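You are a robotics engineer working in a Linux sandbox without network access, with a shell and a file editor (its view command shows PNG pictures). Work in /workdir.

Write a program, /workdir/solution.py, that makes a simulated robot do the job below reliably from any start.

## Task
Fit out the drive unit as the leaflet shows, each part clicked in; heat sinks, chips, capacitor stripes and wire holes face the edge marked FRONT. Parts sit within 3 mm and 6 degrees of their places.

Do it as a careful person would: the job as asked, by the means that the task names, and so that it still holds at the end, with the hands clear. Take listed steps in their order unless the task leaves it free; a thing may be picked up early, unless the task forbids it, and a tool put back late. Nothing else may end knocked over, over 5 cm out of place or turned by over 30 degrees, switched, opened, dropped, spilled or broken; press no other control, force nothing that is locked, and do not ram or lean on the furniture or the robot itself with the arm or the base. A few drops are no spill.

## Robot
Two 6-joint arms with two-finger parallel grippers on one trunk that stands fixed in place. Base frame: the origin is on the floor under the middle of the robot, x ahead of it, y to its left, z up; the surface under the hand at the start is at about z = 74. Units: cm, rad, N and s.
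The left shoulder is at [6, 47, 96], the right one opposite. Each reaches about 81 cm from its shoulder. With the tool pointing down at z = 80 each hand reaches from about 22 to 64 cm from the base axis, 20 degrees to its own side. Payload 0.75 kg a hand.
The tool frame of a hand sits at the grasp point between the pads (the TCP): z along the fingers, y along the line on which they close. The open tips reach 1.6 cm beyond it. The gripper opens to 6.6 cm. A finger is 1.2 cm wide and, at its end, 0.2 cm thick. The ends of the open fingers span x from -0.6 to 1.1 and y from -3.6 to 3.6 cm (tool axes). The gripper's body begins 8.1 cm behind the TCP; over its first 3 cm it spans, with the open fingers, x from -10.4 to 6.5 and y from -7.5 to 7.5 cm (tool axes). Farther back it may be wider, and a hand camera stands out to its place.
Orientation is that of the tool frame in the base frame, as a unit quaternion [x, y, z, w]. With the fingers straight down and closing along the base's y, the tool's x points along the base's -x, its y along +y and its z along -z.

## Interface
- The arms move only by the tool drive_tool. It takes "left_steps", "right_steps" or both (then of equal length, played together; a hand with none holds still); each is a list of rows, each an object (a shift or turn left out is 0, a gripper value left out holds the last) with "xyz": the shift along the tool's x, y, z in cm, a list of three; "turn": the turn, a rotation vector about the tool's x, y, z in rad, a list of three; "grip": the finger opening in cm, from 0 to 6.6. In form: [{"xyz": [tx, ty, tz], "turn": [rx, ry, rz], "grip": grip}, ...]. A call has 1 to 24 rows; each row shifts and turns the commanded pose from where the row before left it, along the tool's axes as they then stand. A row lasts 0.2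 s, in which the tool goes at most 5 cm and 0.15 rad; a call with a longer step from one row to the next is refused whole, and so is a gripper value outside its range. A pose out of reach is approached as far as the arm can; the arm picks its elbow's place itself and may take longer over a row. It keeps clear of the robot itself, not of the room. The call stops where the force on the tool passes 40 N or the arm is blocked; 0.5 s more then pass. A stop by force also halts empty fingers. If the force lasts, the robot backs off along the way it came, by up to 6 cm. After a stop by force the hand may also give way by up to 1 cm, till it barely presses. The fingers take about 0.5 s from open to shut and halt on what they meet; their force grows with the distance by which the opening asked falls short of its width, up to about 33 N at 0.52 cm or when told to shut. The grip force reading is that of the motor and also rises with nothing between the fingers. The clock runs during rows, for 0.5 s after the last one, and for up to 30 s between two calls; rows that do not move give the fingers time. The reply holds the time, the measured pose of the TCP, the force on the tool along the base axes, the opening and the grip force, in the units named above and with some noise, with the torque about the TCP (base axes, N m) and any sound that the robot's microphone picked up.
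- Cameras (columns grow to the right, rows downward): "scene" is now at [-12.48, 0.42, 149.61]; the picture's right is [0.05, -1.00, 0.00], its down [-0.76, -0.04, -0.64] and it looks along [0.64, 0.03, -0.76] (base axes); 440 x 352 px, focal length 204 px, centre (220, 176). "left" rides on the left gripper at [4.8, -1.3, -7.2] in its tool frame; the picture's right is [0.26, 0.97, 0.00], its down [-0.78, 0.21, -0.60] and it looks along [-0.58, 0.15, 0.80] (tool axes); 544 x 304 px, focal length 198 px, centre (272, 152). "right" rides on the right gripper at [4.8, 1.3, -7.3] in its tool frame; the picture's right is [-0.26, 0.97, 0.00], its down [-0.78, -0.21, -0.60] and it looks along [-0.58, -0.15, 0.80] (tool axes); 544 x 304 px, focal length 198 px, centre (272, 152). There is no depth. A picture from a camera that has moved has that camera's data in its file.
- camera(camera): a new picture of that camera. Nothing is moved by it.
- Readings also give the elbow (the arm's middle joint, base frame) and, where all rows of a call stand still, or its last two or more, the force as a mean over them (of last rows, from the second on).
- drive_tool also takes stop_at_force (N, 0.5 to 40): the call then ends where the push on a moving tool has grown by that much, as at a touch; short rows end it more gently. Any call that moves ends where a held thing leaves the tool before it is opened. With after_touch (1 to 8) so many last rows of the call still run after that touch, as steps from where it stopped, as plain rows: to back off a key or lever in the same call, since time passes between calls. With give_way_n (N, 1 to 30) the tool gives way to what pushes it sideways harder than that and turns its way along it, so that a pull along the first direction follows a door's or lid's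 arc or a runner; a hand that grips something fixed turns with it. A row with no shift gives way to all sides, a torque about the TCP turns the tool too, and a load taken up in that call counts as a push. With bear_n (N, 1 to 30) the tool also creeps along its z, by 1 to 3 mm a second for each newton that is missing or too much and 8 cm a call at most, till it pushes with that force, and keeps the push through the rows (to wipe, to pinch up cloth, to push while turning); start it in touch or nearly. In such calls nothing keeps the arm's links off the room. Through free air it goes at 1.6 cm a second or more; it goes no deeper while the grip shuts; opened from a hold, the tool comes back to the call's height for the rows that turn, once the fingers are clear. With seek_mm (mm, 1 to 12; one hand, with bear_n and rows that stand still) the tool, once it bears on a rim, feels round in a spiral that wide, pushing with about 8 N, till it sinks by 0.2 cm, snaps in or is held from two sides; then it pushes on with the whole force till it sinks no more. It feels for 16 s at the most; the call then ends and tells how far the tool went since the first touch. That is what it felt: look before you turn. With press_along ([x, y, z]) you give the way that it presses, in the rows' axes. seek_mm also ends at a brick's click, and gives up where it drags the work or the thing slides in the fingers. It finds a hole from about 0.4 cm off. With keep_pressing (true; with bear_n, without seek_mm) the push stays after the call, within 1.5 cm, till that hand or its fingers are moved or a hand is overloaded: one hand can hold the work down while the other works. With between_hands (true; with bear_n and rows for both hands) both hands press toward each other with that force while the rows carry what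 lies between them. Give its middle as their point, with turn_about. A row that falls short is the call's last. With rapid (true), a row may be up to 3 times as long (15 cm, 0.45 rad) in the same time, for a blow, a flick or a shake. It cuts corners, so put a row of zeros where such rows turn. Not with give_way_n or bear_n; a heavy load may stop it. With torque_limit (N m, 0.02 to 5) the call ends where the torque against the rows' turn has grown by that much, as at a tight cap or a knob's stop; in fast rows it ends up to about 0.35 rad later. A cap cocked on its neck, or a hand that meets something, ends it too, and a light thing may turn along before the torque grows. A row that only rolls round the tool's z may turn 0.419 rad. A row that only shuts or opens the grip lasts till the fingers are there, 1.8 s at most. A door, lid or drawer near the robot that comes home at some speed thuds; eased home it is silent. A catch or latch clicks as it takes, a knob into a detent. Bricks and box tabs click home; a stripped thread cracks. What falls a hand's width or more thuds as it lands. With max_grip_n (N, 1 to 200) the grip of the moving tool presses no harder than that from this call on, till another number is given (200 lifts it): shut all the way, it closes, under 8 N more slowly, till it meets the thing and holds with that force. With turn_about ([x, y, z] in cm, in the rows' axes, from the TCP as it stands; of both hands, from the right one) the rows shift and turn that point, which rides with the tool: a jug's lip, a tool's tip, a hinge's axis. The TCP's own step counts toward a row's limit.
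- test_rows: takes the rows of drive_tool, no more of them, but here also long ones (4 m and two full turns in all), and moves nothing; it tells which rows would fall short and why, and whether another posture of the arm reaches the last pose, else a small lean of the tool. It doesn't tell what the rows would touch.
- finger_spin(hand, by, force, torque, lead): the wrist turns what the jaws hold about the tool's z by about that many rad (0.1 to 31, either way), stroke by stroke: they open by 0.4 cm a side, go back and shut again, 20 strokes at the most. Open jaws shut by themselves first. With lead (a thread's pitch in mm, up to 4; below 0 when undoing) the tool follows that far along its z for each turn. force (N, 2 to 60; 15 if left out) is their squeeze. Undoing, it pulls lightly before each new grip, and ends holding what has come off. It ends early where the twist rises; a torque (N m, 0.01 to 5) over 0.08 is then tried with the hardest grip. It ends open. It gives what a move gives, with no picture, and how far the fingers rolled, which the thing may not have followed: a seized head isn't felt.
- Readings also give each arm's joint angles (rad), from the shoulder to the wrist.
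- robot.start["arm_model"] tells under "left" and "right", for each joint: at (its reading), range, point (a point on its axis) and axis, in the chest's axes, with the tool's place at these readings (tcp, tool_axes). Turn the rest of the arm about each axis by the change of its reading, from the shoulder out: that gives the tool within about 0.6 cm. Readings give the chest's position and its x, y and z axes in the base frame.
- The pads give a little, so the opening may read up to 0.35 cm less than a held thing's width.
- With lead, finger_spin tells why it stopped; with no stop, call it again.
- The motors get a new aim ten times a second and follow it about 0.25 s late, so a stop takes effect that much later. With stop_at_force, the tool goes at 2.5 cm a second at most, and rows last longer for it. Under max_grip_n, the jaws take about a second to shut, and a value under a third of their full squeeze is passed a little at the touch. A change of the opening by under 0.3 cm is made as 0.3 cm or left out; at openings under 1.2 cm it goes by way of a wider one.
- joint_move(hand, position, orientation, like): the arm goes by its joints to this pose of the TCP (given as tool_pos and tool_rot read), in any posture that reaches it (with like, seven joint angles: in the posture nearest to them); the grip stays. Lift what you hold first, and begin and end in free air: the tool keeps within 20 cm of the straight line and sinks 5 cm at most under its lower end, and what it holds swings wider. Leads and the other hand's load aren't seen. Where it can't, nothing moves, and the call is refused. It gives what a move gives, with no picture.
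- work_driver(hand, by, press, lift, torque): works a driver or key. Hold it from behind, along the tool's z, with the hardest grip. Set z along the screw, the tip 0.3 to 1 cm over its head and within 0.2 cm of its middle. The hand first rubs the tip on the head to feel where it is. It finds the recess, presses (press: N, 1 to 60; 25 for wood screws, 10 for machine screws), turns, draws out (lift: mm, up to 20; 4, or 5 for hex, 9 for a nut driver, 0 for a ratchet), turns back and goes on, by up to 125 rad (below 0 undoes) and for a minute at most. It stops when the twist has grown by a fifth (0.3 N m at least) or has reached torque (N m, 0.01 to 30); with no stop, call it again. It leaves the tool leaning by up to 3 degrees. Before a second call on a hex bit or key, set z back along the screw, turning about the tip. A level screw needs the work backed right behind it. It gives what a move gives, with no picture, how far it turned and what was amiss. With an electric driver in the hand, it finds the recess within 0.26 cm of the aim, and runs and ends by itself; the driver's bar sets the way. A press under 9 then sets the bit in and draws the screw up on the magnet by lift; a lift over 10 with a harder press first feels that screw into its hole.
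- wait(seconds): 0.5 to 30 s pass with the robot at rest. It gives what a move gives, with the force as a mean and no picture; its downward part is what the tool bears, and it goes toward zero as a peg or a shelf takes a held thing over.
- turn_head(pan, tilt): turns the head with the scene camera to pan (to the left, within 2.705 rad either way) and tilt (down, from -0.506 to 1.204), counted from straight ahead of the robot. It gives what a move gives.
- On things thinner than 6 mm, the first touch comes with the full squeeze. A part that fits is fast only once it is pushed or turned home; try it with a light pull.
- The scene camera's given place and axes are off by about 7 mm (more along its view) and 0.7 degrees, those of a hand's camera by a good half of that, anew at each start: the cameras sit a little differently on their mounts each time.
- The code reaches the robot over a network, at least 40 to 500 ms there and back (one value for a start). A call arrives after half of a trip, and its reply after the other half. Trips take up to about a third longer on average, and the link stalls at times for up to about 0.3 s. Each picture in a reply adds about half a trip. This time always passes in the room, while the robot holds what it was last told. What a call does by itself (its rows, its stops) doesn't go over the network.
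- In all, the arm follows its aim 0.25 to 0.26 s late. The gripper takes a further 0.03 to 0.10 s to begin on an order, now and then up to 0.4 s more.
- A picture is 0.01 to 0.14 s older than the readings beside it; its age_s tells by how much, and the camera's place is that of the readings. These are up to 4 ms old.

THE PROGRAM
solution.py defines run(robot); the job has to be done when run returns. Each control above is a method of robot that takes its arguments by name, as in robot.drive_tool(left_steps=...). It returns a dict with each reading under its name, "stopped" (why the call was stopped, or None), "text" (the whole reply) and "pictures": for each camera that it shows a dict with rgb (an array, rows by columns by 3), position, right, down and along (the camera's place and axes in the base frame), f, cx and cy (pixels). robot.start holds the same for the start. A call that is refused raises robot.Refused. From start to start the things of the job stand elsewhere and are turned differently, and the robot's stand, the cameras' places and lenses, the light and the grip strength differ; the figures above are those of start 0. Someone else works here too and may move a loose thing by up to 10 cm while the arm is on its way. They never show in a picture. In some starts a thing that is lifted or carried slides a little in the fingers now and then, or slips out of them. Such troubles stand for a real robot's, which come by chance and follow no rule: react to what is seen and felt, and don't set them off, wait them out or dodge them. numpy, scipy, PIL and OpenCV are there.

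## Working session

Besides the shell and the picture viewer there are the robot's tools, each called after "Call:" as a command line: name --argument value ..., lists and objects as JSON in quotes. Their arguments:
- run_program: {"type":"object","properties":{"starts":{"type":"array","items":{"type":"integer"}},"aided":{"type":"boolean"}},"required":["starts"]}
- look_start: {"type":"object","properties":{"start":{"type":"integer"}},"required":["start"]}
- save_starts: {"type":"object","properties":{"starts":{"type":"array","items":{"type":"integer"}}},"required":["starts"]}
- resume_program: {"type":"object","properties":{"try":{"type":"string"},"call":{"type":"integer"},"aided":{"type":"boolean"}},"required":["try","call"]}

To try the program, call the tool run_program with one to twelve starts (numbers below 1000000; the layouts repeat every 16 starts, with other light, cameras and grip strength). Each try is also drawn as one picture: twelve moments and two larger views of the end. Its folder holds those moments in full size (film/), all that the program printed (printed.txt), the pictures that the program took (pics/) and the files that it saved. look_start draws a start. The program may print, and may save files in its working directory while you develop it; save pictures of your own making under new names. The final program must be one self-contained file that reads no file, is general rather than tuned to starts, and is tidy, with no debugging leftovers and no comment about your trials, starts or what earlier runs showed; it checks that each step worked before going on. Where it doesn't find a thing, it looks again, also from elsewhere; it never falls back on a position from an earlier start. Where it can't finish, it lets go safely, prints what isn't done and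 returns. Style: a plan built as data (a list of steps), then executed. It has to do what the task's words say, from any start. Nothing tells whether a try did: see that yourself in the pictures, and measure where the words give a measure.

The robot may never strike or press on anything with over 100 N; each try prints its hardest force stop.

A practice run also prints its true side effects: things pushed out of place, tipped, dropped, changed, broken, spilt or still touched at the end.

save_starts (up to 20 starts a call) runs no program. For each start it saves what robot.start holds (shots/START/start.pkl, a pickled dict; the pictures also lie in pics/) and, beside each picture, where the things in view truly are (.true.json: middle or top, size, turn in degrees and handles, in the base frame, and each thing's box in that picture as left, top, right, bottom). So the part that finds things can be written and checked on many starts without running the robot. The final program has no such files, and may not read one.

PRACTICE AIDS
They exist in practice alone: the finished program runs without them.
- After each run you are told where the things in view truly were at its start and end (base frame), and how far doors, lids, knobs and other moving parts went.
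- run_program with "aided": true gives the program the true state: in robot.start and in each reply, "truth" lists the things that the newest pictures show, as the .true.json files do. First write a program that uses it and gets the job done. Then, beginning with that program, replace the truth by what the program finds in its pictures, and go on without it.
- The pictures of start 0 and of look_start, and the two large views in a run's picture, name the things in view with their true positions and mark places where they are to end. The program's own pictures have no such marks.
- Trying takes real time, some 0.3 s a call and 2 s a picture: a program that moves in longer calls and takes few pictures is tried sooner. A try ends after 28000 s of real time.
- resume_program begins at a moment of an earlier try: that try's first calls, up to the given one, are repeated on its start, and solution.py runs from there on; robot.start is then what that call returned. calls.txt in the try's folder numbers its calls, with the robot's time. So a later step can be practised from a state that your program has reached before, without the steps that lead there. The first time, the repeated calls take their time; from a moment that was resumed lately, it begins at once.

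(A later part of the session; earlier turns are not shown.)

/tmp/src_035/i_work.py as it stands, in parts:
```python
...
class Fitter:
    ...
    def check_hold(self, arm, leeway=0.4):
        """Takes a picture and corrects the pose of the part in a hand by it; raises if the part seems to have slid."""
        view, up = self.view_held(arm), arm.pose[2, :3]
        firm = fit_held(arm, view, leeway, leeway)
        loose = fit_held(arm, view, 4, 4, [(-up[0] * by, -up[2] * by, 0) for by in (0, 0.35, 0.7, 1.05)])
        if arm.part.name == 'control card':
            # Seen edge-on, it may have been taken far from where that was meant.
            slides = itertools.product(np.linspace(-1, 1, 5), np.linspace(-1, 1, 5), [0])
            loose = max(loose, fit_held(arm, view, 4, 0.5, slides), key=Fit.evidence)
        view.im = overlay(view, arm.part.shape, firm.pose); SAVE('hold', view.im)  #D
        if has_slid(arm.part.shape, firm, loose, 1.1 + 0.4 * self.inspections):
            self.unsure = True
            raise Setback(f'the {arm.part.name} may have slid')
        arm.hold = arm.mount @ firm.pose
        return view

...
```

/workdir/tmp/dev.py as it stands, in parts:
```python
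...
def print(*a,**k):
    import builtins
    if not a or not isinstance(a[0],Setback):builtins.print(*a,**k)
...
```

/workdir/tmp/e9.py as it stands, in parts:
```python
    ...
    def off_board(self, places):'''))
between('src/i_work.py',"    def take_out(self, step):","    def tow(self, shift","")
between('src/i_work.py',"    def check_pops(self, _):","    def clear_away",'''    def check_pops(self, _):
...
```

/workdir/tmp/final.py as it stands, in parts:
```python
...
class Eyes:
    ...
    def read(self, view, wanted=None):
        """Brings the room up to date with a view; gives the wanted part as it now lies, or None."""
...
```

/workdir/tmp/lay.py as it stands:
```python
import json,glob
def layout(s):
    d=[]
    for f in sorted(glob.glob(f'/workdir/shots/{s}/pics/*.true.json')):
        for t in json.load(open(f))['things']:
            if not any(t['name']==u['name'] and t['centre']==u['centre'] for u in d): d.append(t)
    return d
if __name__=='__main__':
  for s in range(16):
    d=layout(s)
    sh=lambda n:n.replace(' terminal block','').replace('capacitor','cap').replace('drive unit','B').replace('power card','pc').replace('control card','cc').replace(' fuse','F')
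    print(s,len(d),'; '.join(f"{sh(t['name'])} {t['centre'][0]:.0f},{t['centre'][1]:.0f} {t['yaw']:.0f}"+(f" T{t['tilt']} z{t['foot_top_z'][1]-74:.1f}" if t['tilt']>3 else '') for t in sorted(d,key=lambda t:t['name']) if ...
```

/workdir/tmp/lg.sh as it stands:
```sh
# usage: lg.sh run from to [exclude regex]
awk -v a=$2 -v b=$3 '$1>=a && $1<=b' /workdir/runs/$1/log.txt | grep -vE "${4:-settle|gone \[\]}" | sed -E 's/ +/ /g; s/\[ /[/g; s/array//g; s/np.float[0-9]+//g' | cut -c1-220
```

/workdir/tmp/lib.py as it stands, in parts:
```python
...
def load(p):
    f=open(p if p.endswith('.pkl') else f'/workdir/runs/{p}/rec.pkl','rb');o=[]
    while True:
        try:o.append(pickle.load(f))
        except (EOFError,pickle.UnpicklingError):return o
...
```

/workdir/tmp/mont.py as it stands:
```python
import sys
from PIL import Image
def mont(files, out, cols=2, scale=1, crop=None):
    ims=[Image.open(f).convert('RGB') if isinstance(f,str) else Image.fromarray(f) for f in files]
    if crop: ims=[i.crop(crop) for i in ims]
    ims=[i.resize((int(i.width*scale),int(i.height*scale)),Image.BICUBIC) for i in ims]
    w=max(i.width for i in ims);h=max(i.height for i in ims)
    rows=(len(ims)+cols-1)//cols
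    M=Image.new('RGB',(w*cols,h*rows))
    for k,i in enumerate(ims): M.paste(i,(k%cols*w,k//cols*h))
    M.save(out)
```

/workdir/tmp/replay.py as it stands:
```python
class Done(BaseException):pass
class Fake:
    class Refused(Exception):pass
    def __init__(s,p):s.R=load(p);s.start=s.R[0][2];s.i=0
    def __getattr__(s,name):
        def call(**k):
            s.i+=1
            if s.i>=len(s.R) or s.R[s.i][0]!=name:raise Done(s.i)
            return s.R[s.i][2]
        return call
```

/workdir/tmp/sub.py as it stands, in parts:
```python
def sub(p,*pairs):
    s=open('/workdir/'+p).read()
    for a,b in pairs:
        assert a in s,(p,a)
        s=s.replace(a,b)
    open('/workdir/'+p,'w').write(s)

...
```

```bash
cd /workdir && PYTHONPATH=tmp python3 - <<'E'
from sub import *
sub('src/i_work.py',("""        if arm.part.name == 'control card':
            # Seen edge-on, it may have been taken far from where that was meant.
""","""        if arm.part.kind.sort == 'card':
            # Seen edge-on, a card may have been taken far from where that was meant.
"""))
E
cat src/g_eyes.py
```

```text
# ---------------------------------------------------------------- looking

# How far a hand's true pose strays from its calibrated one.
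STRAY = np.diag(np.repeat((0.06, 0.25 * DEG), 3) ** 2)


class Eyes:
    """Takes pictures, and learns the place of the board and the errors of the arms from them."""

    def __init__(self, body):
        self.body, self.robot, self.room = body, body.robot, body.room
        self.state = np.zeros(33)
        self.doubt = np.diag(np.r_[ARM_SPREADS, ARM_SPREADS, 0, 0, 0] ** 2)
        self.scene, self.hints, self.lost = None, [], []

    def view(self, arm, offer=False):
        """A picture by a hand's camera; the other arm counts as in the way unless it offers a part."""
        SNAP(self)  #D
        view = View(self.robot.camera(camera=arm.name)['pictures'][arm.name])
        view.arm, view.reading = arm, arm.reading
        return self.set_up(view, offer)

    def set_up(self, view, offer=False):
        arm = view.arm
        view.pose = arm.truly(view.reading) @ arm.mount
        view.free = 1 - grow(arm.fingers(view), 2)
        return view if offer else view.without(self.outline(view, self.body.other(arm)))

    def outline(self, view, arm):
        """The pixels that an arm covers in a view from elsewhere."""
        camera = inverse(view.pose)
        faces, _ = view.draw(carry(camera @ arm.pose, hand_shape(arm.gap, 11, arm.part, arm.hold).quads))
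        mask = grow(np.float32(faces > 0), 3)
        balls = np.vstack([placed(arm.pose, hand_balls(arm.side, 0, BODY)), link_balls(arm, arm.joints)])
        for *middle, radius in placed(camera, balls):
            if middle[2] > radius:
                pixel = view.pixels(np.array(middle)).astype(int).tolist()
                cv2.circle(mask, pixel, int(view.f * radius / middle[2]), 1, -1)
        return mask

    def adopt(self, state):
        self.state = state
        self.body.arms[0].errors, self.body.arms[1].errors = state[:15], state[15:30]
        self.room.board = pose_of((*state[30:32], TABLE), rot_z(state[32]))

    def put_board(self, pose):
        self.adopt(np.r_[self.state[:30], pose[:2, 3], np.arctan2(pose[1, 0], pose[0, 0])])
        self.doubt[30:] = self.doubt[:, 30:] = 0
        self.doubt[30:, 30:] = np.diag((2, 2, 0.04)) ** 2

    def board_from(self, view, state):
        errors = state[:15] if view.arm.side > 0 else state[15:30]
        camera = view.arm.truly(view.reading, errors) @ view.arm.mount
        return inverse(camera) @ pose_of((*state[30:32], TABLE), rot_z(state[32]))

    def linearised(self, view, state):
        pose = self.board_from(view, state)
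        slopes = np.array([step_between(pose, self.board_from(view, state + d)) for d in 1e-4 * np.eye(33)]).T / 1e-4
        lever = adjoint(inverse(view.arm.mount @ pose))
        return pose, slopes, slopes @ self.doubt @ slopes.T + lever @ STRAY @ lever.T

    def without_cards(self, view, board):
        """A view of the board at a pose without the fitted cards, which lean a little in their slots."""
        quads = [quads_of(box) for step in self.room.filled if KINDS[step.part].sort == 'card'
                 for box in boxes_of(KINDS[step.part], board @ seat_of(step))]
        return view.without(grow(view.draw(np.vstack(quads))[1], 2) > 0) if quads else view

    def sight_board(self, view, surprise=60):
        """The board's pose as this view has it, or None; a pose that is no surprise goes into the calibration."""
        shape, arm, clear = board_shape(self.room.filled), view.arm, view
        if arm.part:
            clear = view.without(view.draw(carry(inverse(arm.mount) @ arm.hold, arm.part.shape.quads))[0] > 0)
        self.doubt[30:, 30:] += np.diag((0.02, 0.02, 0.001)) ** 2
        expected, slopes, doubt = self.linearised(view, self.state)
        prior, starts = np.linalg.inv(doubt), [expected]
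        if np.trace(doubt[:3, :3]) > 0.2:
            shifts = itertools.product((-4, -2, 0, 2, 4) if self.doubt[30, 30] > 2 else (0,), repeat=2)
            slid = [slide(clear, shape, expected @ pose_of((x, y, 0)), 4, 45, (-0.06, 0, 0.06)) for x, y in shifts]
            starts += [pose for _, pose in sorted(slid, key=lambda each: -each[0])[:4]]
        fits = (Fit(self.without_cards(clear, start), shape, start, (4, 4, 2, 2, 1, 1), prior, expected)
                for start in starts)
        fit = max(fits, key=Fit.evidence)
        miss = step_between(expected, fit.pose)
        LOG('  board', fit.match, miss @ prior @ miss, dstep(expected, fit.pose)); view.fit = fit  #D
        if fit.match < 0.45 or miss @ prior @ miss > surprise:
            return None
        if miss @ prior @ miss > 60:
            return view.pose @ fit.pose
        state = self.state
        for _ in range(2):
            expected, slopes, doubt = self.linearised(view, state)
            miss = step_between(expected, fit.pose) + slopes @ (state - self.state)
            state = self.state + self.doubt @ slopes.T @ np.linalg.solve(doubt, miss)
        noise = np.linalg.inv(fit.info + 1e-3 * np.eye(6))
        self.doubt -= self.doubt @ slopes.T @ np.linalg.solve(doubt + noise, slopes @ self.doubt)
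        self.adopt(state)
        view.pose = view.arm.truly(view.reading) @ view.arm.mount
        return view.pose @ fit.pose

    def overview(self):
        """The scene camera's picture, with the arms out of the way."""
        for arm in self.body.arms:
            self.body.park(arm)
        view = View(self.robot.camera(camera='scene')['pictures']['scene'])
        view.pose = view.pose if self.scene is None else self.scene
        for arm in self.body.arms:
            view = view.without(self.outline(view, arm))
        return Scan(view, self.room)

    def find_board(self):
        """The board's pose as the scene camera has it; the head turns if it is not in sight."""
        for pan, tilt in ((0, 0.9), (0.35, 0.95), (-0.35, 0.95), (0, 0.9)):
            scan = self.overview()
            pose = scan.slab(board_shape(self.room.filled), ('pcb', 'leaf'), PCB, 1, self.room.board)
            if pose is not None:
                self.put_board(pose)
                return scan, pose
            self.body.note(self.robot.turn_head(pan=pan, tilt=tilt))
            self.scene = None
        raise Setback('the drive unit is not in sight')

    def keep_board(self, view):
        """The board's pose in a view that ought to show it well; it is sought anew if it has been moved."""
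        pose = self.sight_board(view)
        if pose is None:
            self.put_board(self.room.board)
            pose = self.sight_board(view, 200)
        if pose is None:
            self.body.glide(view.arm, shifted(view.arm.pose, 4 * Z))
            self.find_board()
            raise Setback('the drive unit is not where it was')
        return pose

    def calibrate(self, arm):
        """Looks at the board from several sides; tells whether it was seen."""
        away = self.room.board[:3, 3] - arm.shoulder
        heading, reach = rot_z(np.arctan2(away[1], away[0])), min(norm(away[:2]), 56)
        views = [self.view(arm)]
        for spin, tilt, short, height in ((0, 10, 0, 92), (70, 0, 3, 86), (-70, 15, 2, 87)):
            rot = heading @ rot_y(-tilt * DEG) @ rot_z(spin * DEG) @ DOWN
            for back in range(short, 30, 3):
                pose = pose_of(arm.shoulder * (1, 1, 0) + heading @ (reach - back, 0, height), rot)
                if self.body.room_for(arm, arm.joints_for(pose), OPEN, self.room.boxes()).min() > 2.9:
                    break
            self.body.travel(arm, pose, OPEN)
            views.append(self.view(arm))
        arm.find_mount(views)
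        seen = [self.sight_board(self.set_up(view)) is not None for view in views[1:]]
        self.body.park(arm)
        return sum(seen) > 1

    def get_bearings(self):
        """Finds board, leaflet and tray, and calibrates the arms and the scene camera on the board."""
        for arm in self.body.arms:
            scan, board = self.find_board()
            self.room.leaflet = scan.leaflet()
            if not self.calibrate(arm):
                raise Setback(f'the {arm.name} camera does not make out the drive unit')
        camera = scan.view.pose[:3, 3]
        a, b = (carry(pose, PCB * Z) - camera for pose in (board, self.room.board))
        correction = rot_of(np.cross(a, b) / norm(a) / norm(b))
        self.scene = scan.view.pose = pose_of(camera, correction @ scan.view.pose[:3, :3])
        self.room.leaflet, self.room.tray = scan.leaflet(), scan.slab(TRAY, ('black',), 1.3, 2)

    def sight_tray(self, view):
        prior = belief(np.eye(3), (0.5, 0.5, 0.3), 0.012)
        fit = Fit(view, TRAY, inverse(view.pose) @ self.room.tray, (4, 4, 2, 2), prior)
        LOG('  tray', fit.match, dstep(self.room.tray, view.pose @ fit.pose))  #D
        if fit.match > 0.55:
            self.room.tray = level(view.pose @ fit.pose)

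    def read(self, view, wanted=None):
        """Brings the room up to date with a view; gives the wanted part as it now lies, or None."""
        room = self.room
        if view.share_of(board_shape(room.filled), room.board) > 0.07:
            self.sight_board(view)
        if room.tray is not None and view.share_of(TRAY, room.tray) > 0.07:
            self.sight_tray(view)
        scan = Scan(view, room)
        if wanted:
            too_many = self.listed() - self.needed()
            room.parts = [part for part in room.parts if part is not wanted and (
                part.name not in too_many or norm(part.middle - wanted.middle) > 6.5)]
            self.follow_neighbours(scan, wanted.middle)
            scan.expect()
            pixel = view.pixels(carry(inverse(view.pose), wanted.middle))
            old = wanted  #D
            wanted = scan.recognise({rival.name for rival in wanted.rivals}, pixel, wanted)
            LOG('  wanted', wanted and (wanted.name, round(wanted.match, 2), round(float(wanted.gain), 1), dstep(old.pose, wanted.pose), len(wanted.rivals)))  #D
            if wanted:
                room.add(wanted)
        scan.expect()
        LOG('  gone', [part.name for part in room.parts if part is not wanted and scan.lacks(part)])  #D
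        room.parts = [part for part in room.parts if part is wanted or not scan.lacks(part)]
        if room.tray is not None:
            self.read_slots(scan, room.tray)
        for blob in scan.blobs():
            self.explain(scan, blob)
        SAVE('read', overlay(view, room.shape(), inverse(view.pose)))  #D
        return wanted

    def follow_neighbours(self, scan, place):
        """Corrects the places of the parts round a place."""
        for part in [part for part in self.room.parts if norm(part.middle - place) < 6.5]:
            self.room.parts.remove(part)
            scan.expect()
            seen = scan.follow(part)
            if seen.score and seen.match > 0.7 and norm(seen.middle - part.middle) < 1.5:
                for rival, shift in itertools.product(part.rivals, [(seen.middle - part.middle) * (1, 1, 0)]):
                    rival.pose = shifted(rival.pose, shift)
            self.room.parts.append(part)

    def read_slots(self, scan, tray):
        """Lists the cards that stand in the tray, which also tell which way round it lies."""
        for quarter, (name, x, y) in itertools.product(range(4), SLOTS):
            turned = tray @ pose_of(rot=rot_z(quarter * np.pi / 2))
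            card = self.room.lying(name, turned @ pose_of((x, y, SLOT_FLOOR)))
            near = norm(card.middle - scan.view.pose[:3, 3]) < 24
            if name in self.missing() and near and not self.known(card.middle) and len(scan.shown(card)[0]) > 500:
                card = scan.refine(card, reach=14)
                LOG('  slot', name, quarter, card.middle, card.match, card.gain)  #D
                if card.score and card.match > 0.75:
                    card.rivals, card.looks, self.room.tray = [card], 1, turned
                    self.room.add(card)

    def explain(self, scan, blob):
        """Lists the part that a spot shows, or keeps the spot for a nearer look."""
        sight, missing = blob.place - scan.view.pose[:3, 3], self.missing()
        on_board = self.room.off_board(blob.place) < 0
        names = [name for name in blob.names if name in missing or not on_board]
        if not names or self.known(blob.place) or norm(sight) > 45:
            return
        if blob.whole and norm(sight) < 24 and sight[2] < -0.65 * norm(sight):
            part = scan.recognise(names, blob.pixel)
            LOG('  blob', blob.place, part and (part.name, part.middle, 'up', part.pose[2, :3], round(part.match, 2), round(float(part.gain), 1), len(part.rivals)))  #D
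            if part and (self.known(part.middle) or part.name not in missing and self.near_alike(part)):
                return
            plain = part and part.match > 0.7 + 0.05 * on_board and part.gain > 1.4
            if plain or part and part.name in missing and not on_board:
                self.room.add(part)
                scan.expect()
                return
        self.hints.append((norm(sight) + 10 * on_board, blob))

    def known(self, place):
        """Whether a known part, loose or fitted, lies at a place."""
        room = self.room
        things = [(part.shape, part.pose) for part in room.parts]
        things += [(KINDS[step.part].shape, room.board @ seat_of(step)) for step in room.filled]
        return any(distances(box_of(pose, shape.low, shape.high), place) < 0.4 for shape, pose in things)

    def near_alike(self, part):
        return any(other.kind.paint == part.kind.paint and norm(other.middle - part.middle) < 4
                   for other in self.room.parts)

    def needed(self):
        return Counter(step.part for step in PLAN if step not in self.room.filled)

    def listed(self):
        parts = self.room.parts + [arm.part for arm in self.body.arms if arm.part]
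        return Counter(part.name for part in parts if not part.hopeless)

    def missing(self):
        return self.needed() - self.listed()

    def look_at(self, place, unlike=()):
        """A near view of a place by a free hand, or None."""
        body = self.body
        for distance, arm in itertools.product((10, 15, 20), sorted(body.arms, key=lambda arm: -arm.side * place[1])):
            if norm(body.other(arm).pose[:3, 3] - place) < 30:
                body.park(body.other(arm))
            pose = body.viewpoint(arm, place, distance, unlike)
            if pose is not None:
                body.travel(arm, pose, OPEN)
                return self.view(arm)
        return None

    def places(self, names, thorough):
        """Where to look for parts of these names, the likeliest places first."""
        def hinted(within, most):
            for _ in range(most):
                hints = [hint for hint in self.hints if hint[0] < within and not self.known(hint[1].place)
                         and set(hint[1].names) & set(self.missing()) & names]
                if hints:
                    place = min(hints, key=lambda hint: hint[0])[1].place
                    self.hints = [hint for hint in self.hints if norm(hint[1].place - place) > 3]
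                    yield place

        yield from self.lost
        yield from hinted(34, 3)
        blobs = sorted(self.overview().blobs(afar=True), key=lambda blob: (not names & set(blob.names), -blob.place[1]))
        yield from (blob.place for blob in blobs if self.room.off_board(blob.place) > 0 and abs(blob.place[1]) < 57)
        yield from hinted(45 if thorough else 24, 8)
        yield from (np.array([x, 44 * side, TABLE + 1.5]) for side in (1, -1) for x in (34, 48))
        yield from hinted(45 if thorough else 24, 4)
        if thorough:
            over = carry(self.room.board, list(itertools.product((-9, 0, 9), (-5, 5), [PCB + 1])))
            around = [(x, y, TABLE + 1.5) for y in range(48, -49, -16) for x in (24, 40, 56, 72)]
            for place in itertools.chain(over, around):
                yield np.array(place)
                yield from hinted(34, 2)

    def search(self, name=None):
        """Looks round for all parts that are still to be fitted, or everywhere for one of a name."""
        def found():
            within_reach = {part.name for part in self.room.parts if not part.hopeless}
            return name in within_reach if name else not self.missing()

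        if name and not found():
            # The part may have been taken for another of its colour.
            paint = KINDS[name].paint
            self.room.parts = [part for part in self.room.parts if part.name == name or part.kind.paint != paint]
        looks = []
        for place in self.places({name} if name else set(KINDS), bool(name)) if self.lost or not found() else ():
            sights = [sight for spot, sight in looks if norm(spot - place) < 3]
            if len(sights) < 2 and not self.known(place):
                LOG(' look at', place, len(sights))  #D
                view = self.look_at(place, sights)
                if view:
                    looks.append((place, place - view.pose[:3, 3]))
                    self.read(view)
            if found():
                break
        self.lost = []
        for part in [part for part in self.room.parts if part.name == name and not found()]:
            self.make_sure(part)

    def look_over(self, step):
        """How far from its place a near view shows a fitted part; None if it is not made out."""
        view = self.look_at(carry(self.room.board @ seat_of(step), KINDS[step.part].shape.middle))
        if not view or self.sight_board(view) is None:
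            return 0.0
        seated = Part(step.part, self.room.board @ seat_of(step), belief(np.eye(3), 0.5, 0.15))
        scan = Scan(view, copy(self.room))
        scan.room.mark(step, False)
        scan.expect()
        seen = scan.refine(seated, reach=24)
        LOG('  LOOKED', step.part, bool(seen.score), seen.match, seen.gain, dstep(seated.pose, seen.pose), norm(seen.middle - seated.middle))  #D
        return norm(seen.middle - seated.middle) if seen.score else 0.45

    def find_popped(self, place):
        """Lists as loose again the part near a place that sits worst in its socket, unless all sit well."""
        near = [step for step in self.room.filled if norm(((self.room.board @ seat_of(step))[:3, 3] - place)[:2]) < 10]
        off, step = max(((self.look_over(step), step) for step in near), default=(0, None))
        if off > 0.35:
            self.room.mark(step, False)
            self.lost.append(self.room.put(step.part, self.room.board @ seat_of(step)).middle)

    def make_sure(self, part):
        """Looks at a part from more sides while it might lie another way than is thought."""
        sights = []
        while part in self.room.parts and (len(part.rivals) > 1 or part.hopeless) and len(sights) < 3:
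            LOG(' make sure', part.name, [round(float(r.score / part.score), 2) for r in part.rivals])  #D
            view = self.look_at(part.middle, sights)
            if not view:
                break
            sights.append(part.middle - view.pose[:3, 3])
            seen = self.read(view, part)
            if not seen and part.looks > 1 and not part.hopeless:
                self.room.parts = [other for other in self.room.parts if norm(other.middle - part.middle) > 1] + [part]
            part = seen or part
```

```bash
cd /workdir && sh tmp/lg.sh 035_start165 440 610 | cut -c1-220 | head -120
```

```text
440 663 press [0.04 -0.02 1.2 ] load 0.0 -1.0 0.22
441 664 press [0.04 -0.03 1.19] load 0.8 0.8 0.22
442 665 press [0.04 -0.01 1.09] load 1.4 1.4 0.22
443 666 press [0.03 -0.01 1.08] load 2.6 2.6 0.22
444 667 press [0.02 -0.04 0.96] load 0.8 0.8 0.22
445 668 press [0.03 -0.04 0.95] load 2.2 2.2 0.22
446 670 press [0.04 -0.04 0.77] load 3.06 3.9 0.3
447 671 press [0.04 -0.04 0.75] load 5.09 5.4 0.3
448 672 press [0.05 -0.03 0.6 ] load 7.27 8.7 0.45
449 673 press [0.06 -0.03 0.55] load 10.16 11.7 0.45
450 674 press [0.09 -0.07 0.44] load 11.3 11.3 0.45
451 675 << ['heard: snap']
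451 675 press [0.06 -0.04 0.06] load 11.8 14.0 0.45
452 676 press [0.07 -0.05 0.04] load 14.91 21.5 0.45
454 677 SEEN relay True [-0. -0.08 0.05 -0.26 0.85 0.8 ] lean 26.05 [('true', ([0. , -0.2, 0. ]), 0.0, 1)]
456 681 STEP Step(part='relay', x=-1.4, y=2.2) cpu 50.26
456 681 look at [60.49 11.2 75.5 ] 0
460 690 board 0.59 19.05 [0.11 0.38 0.18 -0.03 -0.15 -0.25]
460 690 look at [41.91 10.15 79.3 ] 0
462 693 board 0.43 65.95 [0.87 0.13 0.31 0.15 -0.91 0.02]
462 693 tray 0.84 [-0.13 -0.19 0.32 -1.04 -0.12 -0.22]
462 693 look at [38.45 10.54 75.5 ] 0
464 695 board 0.47 49.38 [0.72 0.18 0.26 0.26 -0.93 -0.34]
464 695 tray 0.88 [-0.12 -0.2 0.44 -1.33 0.11 0.17]
466 698 look at [36.6 11.23 75.5 ] 1
468 702 board 0.6 6.29 [0.2 -0.05 -0.07 -0.01 -0.04 -0.08]
468 702 tray 0.77 [-0.08 -0.22 -0.01 0.26 -0.55 -0.36]
468 702 look at [31.03 31.52 75.5 ] 0
470 705 tray 0.89 [0.29 0.4 0.38 0.4 0.07 0.5 ]
470 705 look at [51.49 21.59 76.8 ] 0
472 708 tray 0.9 [-0.51 0.04 0.01 -0.43 -0.43 -0.47]
472 708 blob [58.67 20.43 75.5 ] ('blue fuse', ([59.48, 21.9 , 74.29]), 'up', ([0., 1., -0.]), 0.91, 1.3, 1)
472 708 look at [46.59 12.85 75.9 ] 0
474 710 board 0.4 24.28 [0.26 0.18 -0.16 -0.13 0.18 0.06]
474 710 tray 0.94 [0.2 -0.26 0.37 -0.64 -0.95 0.69]
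474 710 look at [41.16 12.85 75.9 ] 0
476 712 board 0.48 23.98 [0.42 0.14 0.15 0.16 -0.44 -0.16]
476 712 tray 0.77 [0.02 -0.11 0.23 0.3 0.04 -0.15]
476 712 look at [35.26 -7.11 77.9 ] 0
479 719 board 0.73 22.89 [-0.36 -0.06 -0.06 -0.06 -0.26 0.02]
479 719 look at [57.78 -28.51 75.5 ] 0
481 723 look at [50.71 -31.47 75.5 ] 0
483 725 look at [43.19 -33.47 75.5 ] 0
485 727 look at [37.08 -35.64 75.5 ] 0
487 728 look at [42.94 -36.59 75.5 ] 0
489 730 look at [40.49 8.61 77.9 ] 1
491 733 board 0.5 26.14 [0.39 0.11 0.47 0.18 -0.58 0.18]
491 733 tray 0.87 [-0.16 0.36 0.36 0.07 0.95 0.22]
491 733 blob [37.64 9.65 77.9 ] ('relay', ([38.61, 10.12, 75.81]), 'up', ([-0.01, 0.99, -0.11]), 0.67, 3.7, 2)
491 733 look at [48.09 4.25 79.4 ] 0
493 737 board 0.76 156.32 [0.97 0.04 0.02 -0.17 -0.08 -0.25]
493 737 tray 0.59 [-0.07 -0.28 0.31 0.2 -0.22 -0.69]
493 737 blob [48.37 -0.17 77.9 ] ('relay', ([47.79, 1.04, 78.8 ]), 'up', ([-0.03, 0.02, 1. ]), 0.85, 1.6, 1)
493 737 blob [48.44 5.13 77.9 ] ('relay', ([47.95, 5.76, 78.69]), 'up', ([0.01, -0.01, 1. ]), 0.85, 1.8, 1)
493 737 look at [37.64 9.65 77.9 ] 1
495 740 board 0.56 20.92 [0.3 -0.04 -0.17 -0.13 -0.15 0.09]
495 740 tray 0.78 [0.09 -0.27 0.08 0.1 -0.67 -0.06]
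495 740 look at [47.09 0.07 77.9 ] 0
497 742 board 0.71 159.39 [0.81 0.02 -0.16 -0.66 0.51 0.04]
497 742 tray 0.68 [-0.22 -0.18 0.01 -0.45 -0.41 0.42]
497 742 blob [48.4 0.28 77.9 ] ('relay', ([47.87, 1.03, 78.46]), 'up', ([-0., -0., 1.]), 0.85, 1.6, 2)
497 742 blob [48.51 5.22 77.9 ] ('relay', ([48.08, 5.88, 78.32]), 'up', ([0.04, -0.03, 1. ]), 0.82, 1.2, 2)
497 742 look at [34. 44. 75.5] 0
499 747 tray 0.95 [0.09 0.15 0.9 -1.68 -0.21 -0.06]
499 747 look at [48. 44. 75.5] 0
501 749 tray 0.93 [-0.39 -0.11 0.75 -1.31 2.04 -0.19]
501 749 blob [48.86 42.6 75.5 ] ('red fuse', ([49.64, 43.66, 74.52]), 'up', ([-0., 1., -0.]), 0.92, 0.9, 1)
501 749 look at [34. -44. 75.5] 0
503 751 look at [48. -44. 75.5] 0
505 754 look at [61.02 -9.47 75.5 ] 0
507 757 board 0.72 19.51 [-0.46 0.08 0.18 -0.13 0.43 0.04]
507 757 look at [43.82 7.5 77.9 ] 0
510 764 board 0.74 200.73 [1. -0.09 0.01 -0.19 0.34 -0.18]
510 764 tray 0.97 [0.36 0.56 0.05 -0.23 0.07 0.11]
510 764 blob [48.48 4.81 77.9 ] ('relay', ([47.75, 5.86, 78.78]), 'up', ([0.01, 0.01, 1. ]), 0.87, 1.8, 1)
510 764 look at [48.54 -0.71 77.9 ] 1
513 772 board 0.67 36.03 [-0.07 -0.02 -0.15 1.19 0.22 -0.26]
513 772 look at [40.64 4.87 77.4 ] 0
516 781 board 0.49 38.06 [0.6 0.01 0.08 0.14 -0.61 -0.08]
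516 781 blob [48.47 4.59 77.9 ] ('relay', ([47.69, 5.78, 78.65]), 'up', ([-0.02, 0.02, 1. ]), 0.81, 1.5, 1)
516 781 look at [50.64 4.84 77.4 ] 0
518 783 board 0.55 60.74 [0.58 0.16 -0.02 0.7 -0.21 -0.23]
518 783 blob [46.23 -2.41 77.9 ] ('relay', ([47.7 , 0.33, 78.26]), 'up', ([-0.96, 0.26, 0.04]), 0.83, 1.2, 2)
518 783 blob [47.87 6.15 81.7 ] ('relay', ([47.97, 5.75, 78.43]), 'up', ([-0.05, -0.01, 1. ]), 0.88, 1.2, 3)
518 783 look at [40.62 -4.13 77.4 ] 0
521 792 board 0.67 17.19 [-0.23 0.13 -0.13 0.19 0. -0.22]
521 792 look at [50.62 -4.16 77.4 ] 0
523 794 board 0.71 5.21 [-0.1 -0.07 -0.06 0.03 -0.17 -0.02]
523 794 look at [40.6 -13.13 77.4 ] 0
525 796 board 0.73 16.3 [-0.21 0.15 0.09 -0.07 -0.07 -0.18]
525 796 look at [50.6 -13.16 77.4 ] 0
527 799 board 0.77 17.99 [-0.12 0.05 0.17 0.26 -0.17 -0.11]
527 799 look at [24. 48. 75.5] 0
529 801 look at [40. 48. 75.5] 0
531 803 tray 0.93 [-0.36 -0.32 0.64 -1.65 1.34 -0.03]
531 803 look at [56. 48. 75.5] 0
533 806 blob [48.37 43.24 75.5 ] ('red fuse', ([49.3 , 43.83, 74.6 ]), 'up', ([0., 1., 0.]), 0.95, 1.3, 1)
533 806 blob [49.84 44.87 75.5 ] None
533 806 look at [72. 48. 75.5] 0
535 809 look at [24. 32. 75.5] 0
537 813 tray 0.92 [0.29 -0.09 0.56 -0.7 0.12 0.38]
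537 813 look at [36.58 12.75 77.9 ] 1
539 816 board 0.62 58.81 [0.64 -0.03 0.22 0.13 -0.05 -0.08]
539 816 tray 0.81 [-0.12 -0.14 0.57 -0.78 0.92 0.36]
539 816 look at [40. 32. 75.5] 0
541 819 tray 0.85 [0.26 0.09 0.4 -0.37 0.99 0.04]
541 819 look at [56. 32. 75.5] 0
543 821 tray 0.95 [-0.09 0.13 0.43 -0.77 1.27 0.01]
543 821 blob [66.46 27.53 75.5 ] None
543 821 look at [72. 32. 75.5] 0
545 824 look at [24. 16. 75.5] 0
547 828 board 0.41 21.02 [0.42 -0.17 0.17 -0.28 -0.56 0.05]
547 828 look at [40. 16. 75.5] 0
549 830 board 0.38 14.76 [0.1 0.15 -0.22 0.33 0.51 -0.13]
549 830 tray 0.87 [0.04 -0.5 0.08 0.52 -0.14 0.3 ]
549 830 blob [46.4 11.29 81.7 ] ('4-way terminal block', ([48.01, 7.52, 76.45]), 'up', ([-0.05, 0.94, -0.34]), 0.62, 1.1, 2)
549 830 look at [45.18 10.49 77.9 ] 0
552 837 board 0.7 123.78 [0.8 -0. -0. 0.55 0.34 -0.27]
552 837 tray 0.84 [-0.07 -0.11 -0.12 0.36 0.28 -0.31]
552 837 look at [48.41 5.01 81.7 ] 1
```

```bash
cd /workdir && sh tmp/lg.sh 035_start165 553 625 | cut -c1-200 | grep -v "look at" | head -70; grep -n "  board" runs/035_start165/log.txt | awk '{print $1,$2,$3,$4,$5,$6,$7,$8,$9}' | head -60
```

```text
554 839 board 0.76 100.97 [0.82 0.02 -0.05 0.15 0.14 -0.07]
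554 839 tray 0.96 [-0.02 1.06 0.16 -0.12 -0.47 -0.04]
556 842 tray 0.86 [-0.21 -0.51 0.19 -0.75 -0.87 -0.15]
556 842 blob [45.71 10.25 77.9 ] ('5-way terminal block', ([43.32, 6.49, 75.02]), 'up', ([0., 1., 0.]), 0.56, 1.2, 1)
556 842 blob [55.74 20.69 75.5 ] None
558 848 board 0.39 49.98 [0.47 0.22 -0. 1.14 -0.34 -0.58]
558 848 tray 0.91 [0.26 0.22 0.2 -0.46 0.24 -0.06]
558 848 blob [45.36 10.21 81.7 ] None
562 857 board 0.7 120.77 [1. 0.17 -0.21 -0.33 0.71 -0.32]
564 860 board 0.76 96.06 [0.75 0.04 -0.19 -0.44 0.6 -0.33]
564 860 tray 0.7 [-0.07 -0.34 0.22 -0.49 -0.02 0.06]
564 860 blob [48.99 0.63 77.9 ] ('relay', ([47.77, 1.23, 78.46]), 'up', ([0.02, -0.01, 1. ]), 0.84, 1.0, 2)
564 860 blob [48.81 5.5 77.9 ] ('relay', ([48.07, 6.12, 78.28]), 'up', ([0.05, -0.04, 1. ]), 0.86, 1.0, 2)
566 862 board 0.76 110.4 [0.88 0.03 -0.16 -0.5 0.47 -0.31]
566 862 tray 0.77 [0.14 -0.06 0.23 -0.6 -0.25 0.02]
566 862 blob [48.85 0.46 77.9 ] ('relay', ([47.24, 1.09, 78.87]), 'up', ([0. , 0.02, 1. ]), 0.82, 1.3, 1)
566 862 blob [48.9 5.36 77.9 ] ('relay', ([48.03, 5.96, 78.3 ]), 'up', ([0.04, -0.03, 1. ]), 0.82, 1.2, 1)
569 870 board 0.84 93.87 [0.72 0.2 -0.04 -0.16 0.7 0. ]
569 870 blob [56.69 -0.96 75.5 ] None
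574 882 board 0.7 5.65 [-0.01 0.11 -0. 0.01 -0.36 -0.3 ]
576 884 board 0.76 11.24 [-0.24 0. 0.05 0.27 -0.04 -0.1 ]
596 927 SETBACK no relay is in sight
598 932 board 0.61 9.24 [0.08 0.1 -0.08 0.03 -0.65 -0.1 ]
598 932 blob [27.6 -5.15 75.5 ] ('choke', ([27.83, -5.46, 74.84]), 'up', ([0., -0., 1.]), 0.85, 3.1, 1)
602 940 board 0.58 96.58 [0.96 -0.15 0.2 0.21 -0.43 -0.61]
602 940 tray 0.86 [-0.08 -0.05 0.3 -0.74 -0.37 0.18]
602 940 blob [40.43 10.1 75.5 ] ('relay', ([38.27, 10.99, 75.76]), 'up', ([0. , 1. , 0.03]), 0.87, 3.9, 3)
602 940 blob [42.54 8.25 77.9 ] None
602 940 plan 1 5.5 pick 0.31 skew 0.0 left close[-1. 0. 0.] along[0. -0.87 0.5 ] tip[0. -0.4 1.6]
604 946 board 0.46 13.03 [0.3 0.18 0.06 0.43 -0.26 -0.06]
604 946 tray 0.75 [0.17 0.19 0.25 0.27 -0.06 -0.43]
604 946 wanted ('relay', 0.79, 3.9, ([0.14, 0.17, 0.07, -0.2 , 0.26, -0.22]), 1)
604 946 cost 0.31 0.31 sunk 0.0
608 953 shut 1.67 1.8 [-0.02 -0.04 -0.06 -0. 0.04 -0.28]
611 956 hold firm 0.78 2021 loose 0.79 2015 [-0. -0.03 0.01 -0.72 0.1 0.04]
611 956 move 1 5.64 247
611 956 meeting 0.95 [34.81 16.89 88.6 ]
613 960 hold firm 0.86 1602 loose 0.86 1609 [-0. -0.01 -0. 0.08 -0.05 -0. ]
615 966 offered 0.64 [-0.87 -0.18 0.11 -0.04 1.53 -0.15]
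617 968 offered 0.75 [-0.3 0.1 -0.46 0.08 0. 0.07]
620 972 shut 2.7 2.8 [-0.01 -0.11 0.16 -0.22 -0.14 0.1 ]
624 978 hold firm 0.88 2094 loose 0.88 2094 [-0. 0. -0.01 0.01 -0.02 0.02]
624 978 move 0 0.45 0
1:10 18 board 0.82 1.15 [-1.91 -0.91 -0.54 -2.38
2:10 18 board 0.75 4.45 [ 0.03 0.03 0.05
3:10 18 board 0.77 1.14 [ 0.02 0.12 -0.04
4:19 36 board 0.77 2.91 [ 0. -0.02 -0.38
5:19 36 board 0.65 12.85 [-0.12 0.24 -0.06 1.75
6:19 36 board 0.73 9.42 [ 0.13 0.18 -0.06
34:29 52 board 0.46 33.42 [-1.98 2.36 -0.12 1.74
48:31 55 board 0.52 52.77 [ 1.08 0.28 0.76
57:33 57 board 0.8 176.11 [ 1.02 0.45 -0.04
64:35 60 board 0.46 33.72 [ 0.22 0.65 -0.22
68:38 69 board 0.73 13.81 [ 0.84 0.14 -0.02
73:40 72 board 0.73 1.03 [ 0.03 -0.03 0.05
83:44 78 board 0.75 16.96 [-0.23 0.22 0.5 0.03
98:54 92 board 0.68 112.33 [ 0.95 -0.19 0.38
107:56 94 board 0.49 22.72 [ 0.42 -0.17 0.52
150:80 132 board 0.45 16.14 [ 0.2 0.25 -0.04
151:80 132 board 0.73 0.65 [ 1.43 0.12 -0.03
155:83 136 board 0.72 0.79 [-0.07 0.02 -0.01 -0.09
216:152 247 board 0.8 20.96 [ 0.07 0.65 -0.08
220:154 250 board 0.78 4.51 [ 0.06 0.14 -0.08
265:200 306 board 0.73 6.38 [-0.16 0. -0.19 0.29
269:202 308 board 0.75 1.63 [-0.02 -0.08 -0.05 0.04
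309:239 356 board 0.8 1.9 [-0.08 0.05 -0.09 0.14
314:242 360 board 0.78 5.65 [-0.08 -0.05 -0.15 -0.05
358:288 435 board 0.43 5.76 [-0.05 0.07 0.04 0.52
359:288 435 board 0.73 39.05 [-1.67 0.06 0.24 1.25
363:291 440 board 0.72 9.16 [ 0.14 0.22 -0.
394:316 478 board 0.46 8.38 [ 0.34 0.25 0.11
423:343 530 board 0.75 11.42 [-0.02 0.18 0.08 0.25
427:345 533 board 0.75 5.54 [ 0.02 0.13 0.02
462:381 579 board 0.57 59.92 [ 0.79 0.13 0.21
476:393 595 board 0.8 166.19 [ 0.79 0.11 -0.09
477:393 595 board 0.85 27.9 [ 0.85 0.12 -0.12
481:395 598 board 0.83 14.4 [-0.2 0.04 -0.24 -0.16
505:420 636 board 0.43 6.25 [-0.11 -0.24 -0.07 0.09
518:431 651 board 0.38 20.56 [-0.2 -0.31 -0.22 0.37
519:431 651 board 0.77 14.78 [-1.26 -0.55 -0.14 0.07
523:434 656 board 0.75 28.32 [ 0.12 0.09 -0.22
548:460 690 board 0.59 19.05 [ 0.11 0.38 0.18
551:462 693 board 0.43 65.95 [ 0.87 0.13 0.31
555:464 695 board 0.47 49.38 [ 0.72 0.18 0.26
559:468 702 board 0.6 6.29 [ 0.2 -0.05 -0.07
570:474 710 board 0.4 24.28 [ 0.26 0.18 -0.16
574:476 712 board 0.48 23.98 [ 0.42 0.14 0.15
578:479 719 board 0.73 22.89 [-0.36 -0.06 -0.06 -0.06
591:491 733 board 0.5 26.14 [ 0.39 0.11 0.47
596:493 737 board 0.76 156.32 [ 0.97 0.04 0.02
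602:495 740 board 0.56 20.92 [ 0.3 -0.04 -0.17
606:497 742 board 0.71 159.39 [ 0.81 0.02 -0.16
623:507 757 board 0.72 19.51 [-0.46 0.08 0.18 -0.13
626:510 764 board 0.74 200.73 [ 1. -0.09 0.01
631:513 772 board 0.67 36.03 [-0.07 -0.02 -0.15 1.19
634:516 781 board 0.49 38.06 [ 0.6 0.01 0.08
638:518 783 board 0.55 60.74 [ 0.58 0.16 -0.02
643:521 792 board 0.67 17.19 [-0.23 0.13 -0.13 0.19
646:523 794 board 0.71 5.21 [-0.1 -0.07 -0.06 0.03
649:525 796 board 0.73 16.3 [-0.21 0.15 0.09 -0.07
652:527 799 board 0.77 17.99 [-0.12 0.05 0.17 0.26
669:539 816 board 0.62 58.81 [ 0.64 -0.03 0.22
682:547 828 board 0.41 21.02 [ 0.42 -0.17 0.17
```

```bash
cd /workdir && for r in 029 031 032 035; do for d in runs/${r}_start*; do n=$(grep " board " $d/log.txt | awk '$3=="board" && $4>0.65 && $5>60' | wc -l); m=$(grep " board " $d/log.txt | awk '$3=="board"' | wc -l); echo -n "${d#runs/}:$n/$m "; done; echo; done
```

```text
029_start112:0/61 029_start113:0/52 029_start114:0/51 029_start115:0/51 029_start116:0/50 029_start117:0/61 029_start118:0/60 029_start119:0/53 029_start120:0/61 029_start121:0/64 029_start122:0/46 029_start123:0/52 
031_start136:0/75 031_start137:0/79 031_start138:0/66 031_start139:0/71 031_start140:0/74 031_start141:0/76 031_start142:0/72 031_start143:0/79 031_start144:2/78 031_start145:0/74 031_start146:0/73 031_start150:0/71 
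032_start147:2/54 032_start148:0/59 032_start149:0/58 032_start151:0/55 032_start152:0/66 032_start153:0/64 032_start154:0/46 032_start155:0/51 032_start156:0/53 032_start157:1/67 032_start158:0/51 032_start159:0/58 
035_start160:0/60 035_start161:0/56 035_start162:0/58 035_start163:0/59 035_start164:0/53 035_start165:16/108 035_start166:0/57 035_start167:0/52 035_start168:0/57 035_start169:0/62 035_start170:0/45 035_start171:0/56 
```

```bash
cd /workdir && sh tmp/lg.sh 035_start165 0 84 | cut -c1-200 | grep -E "board|STEP|SETBACK|look at|tow" | head -60; cat tmp/lib.py; python3 - <<'E'
exec(open('tmp/lib.py').read())
R=load('035_start165')
print(type(R), len(R))
E
```

```text
10 18 board 0.82 1.15 [-1.91 -0.91 -0.54 -2.38 0.91 1.79]
10 18 board 0.75 4.45 [0.03 0.03 0.05 -0.6 -0.46 -0.12]
10 18 board 0.77 1.14 [0.02 0.12 -0.04 0.04 0.08 0.18]
19 36 board 0.77 2.91 [0. -0.02 -0.38 2.37 -2.5 -0.77]
19 36 board 0.65 12.85 [-0.12 0.24 -0.06 1.75 -0.01 -0.29]
19 36 board 0.73 9.42 [0.13 0.18 -0.06 -0.23 -1.11 -0.21]
21 41 look at [45.91 42.85 75.5 ] 0
23 44 look at [31.03 31.73 75.5 ] 0
25 46 look at [62.98 25.38 75.5 ] 0
27 50 look at [46.33 22.17 76.8 ] 0
29 52 board 0.46 33.42 [-1.98 2.36 -0.12 1.74 0.17 0.55]
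29 52 look at [55.81 21.38 75.5 ] 0
31 55 board 0.52 52.77 [1.08 0.28 0.76 -0.04 -1.29 0.36]
31 55 look at [58.87 12.62 75.5 ] 0
33 57 board 0.8 176.11 [1.02 0.45 -0.04 -0.14 0.58 0.07]
33 57 look at [36.67 11.16 75.5 ] 0
35 60 board 0.46 33.72 [0.22 0.65 -0.22 -0.11 -0.04 0.23]
35 60 look at [25.83 -6.19 75.5 ] 0
38 69 board 0.73 13.81 [0.84 0.14 -0.02 0.15 -0.66 0.14]
38 69 look at [59.92 -8.19 75.5 ] 0
40 72 board 0.73 1.03 [0.03 -0.03 0.05 0.05 -0.1 -0. ]
40 72 look at [47.26 -24.98 75.5 ] 0
42 75 look at [40.1 -26.87 75.5 ] 0
44 78 board 0.75 16.96 [-0.23 0.22 0.5 0.03 0.66 -0.2 ]
44 78 look at [58.79 -28.85 75.5 ] 0
46 81 look at [51.8 -32.27 75.5 ] 0
48 83 look at [44.06 -35.37 75.5 ] 0
50 86 look at [44.2 -44.26 75.5 ] 0
52 88 look at [54.1 16.91 76.8 ] 0
54 92 board 0.68 112.33 [0.95 -0.19 0.38 -0.52 -0.25 -0.21]
54 92 look at [53.08 21.95 76.8 ] 0
56 94 board 0.49 22.72 [0.42 -0.17 0.52 -0.45 -0.98 -0.23]
56 94 look at [34. 44. 75.5] 0
58 98 look at [48. 44. 75.5] 1
60 102 look at [34. -44. 75.5] 0
62 104 look at [48. -44. 75.5] 0
64 107 STEP Step(part='power card', x=-10.0, y=7.2) cpu 14.02
80 132 board 0.45 16.14 [0.2 0.25 -0.04 0.97 -0.05 0.17]
80 132 board 0.73 0.65 [1.43 0.12 -0.03 -0.04 0.04 -0.24]
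83 136 board 0.72 0.79 [-0.07 0.02 -0.01 -0.09 0.16 -0.02]
import os;os.environ["OMP_NUM_THREADS"]=os.environ["OPENBLAS_NUM_THREADS"]="1"
import sys,glob,pickle,time,json,os
sys.path.insert(0,'/workdir/tmp')
for _f in sorted(glob.glob('/workdir/src/[a-z]_*.py')): exec(compile(open(_f).read(),_f,'exec'))
exec(open('/workdir/tmp/dev.py').read())
from mont import mont
from lay import layout
def survey(s):
    d=pickle.load(open(f'/workdir/runs/010_start{s}/survey.pkl','rb'));V=[]
    for x in d['views']:
        v=View.__new__(View);v.__dict__.update(x);v.free=v.free.astype('f');V.append(v)
    return d['board'],d['tray'],V
SUR=(96,98,99,101,102,107,108,109,110,111)
def load(p):
    f=open(p if p.endswith('.pkl') else f'/workdir/runs/{p}/rec.pkl','rb');o=[]
    while True:
        try:o.append(pickle.load(f))
        except (EOFError,pickle.UnpicklingError):return o
def jac(a,q):
    return np.array([np.r_[(a.links(q+d)[2][:3,3]-a.links(q)[2][:3,3]),vector_of(a.links(q+d)[2][:3,:3]@a.links(q)[2][:3,:3].T)] for d in 1e-5*np.eye(6)]).T/1e-5
def thaw(t):
    if t[0]=='Part':
        d={k:thaw(v) for k,v in t[1].items()};p=Part(d['name'],d['pose'],d['info']);p.__dict__.update(d)
        for r in t[2]:
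            q=p
            if r:q=Part(*r[:3]);q.score=r[3]
            p.rivals.append(q)
        return p
    if t[0] in('Box','Step'):return globals()[t[0]](*t[1])
    if t[0] in('list','tuple'):return (list if t[0]=='list' else tuple)(thaw(x) for x in t[1])
    return t[1]
exec(open('/workdir/tmp/replay.py').read())
_C={}
def runof(run):
    if run not in _C:_C.clear();_C[run]=(Fake(run),dict(load(f'/workdir/runs/{run}/snap.pkl')))
    return _C[run]
class _N:n=0;t=0;truth=[]
def restore(run,call):
    """state just before camera call number `call`"""
    global REC
    fake,S=runof(run);fake.i=call-1;F=Fitter(fake);REC=_N();REC.n=call;REC.truth=fake.R[call][2].get('truth',[])
    for o,d in zip((F.eyes,F.body,F.room,*F.body.arms),S[call-1]):o.__dict__.update({k:thaw(v) for k,v in d.items()})
    F.arm=F.body.arms[fake.R[call][1]['camera']=='right']
    return F
def quiet(show=False):
    global LOG,SAVE,SNAP
    SAVE=SNAP=lambda *a:None
    LOG=(lambda *a:print(*[round(float(x),2) if isinstance(x,(float,np.floating)) else x for x in a])) if show else SAVE
<class 'list'> 1127
```

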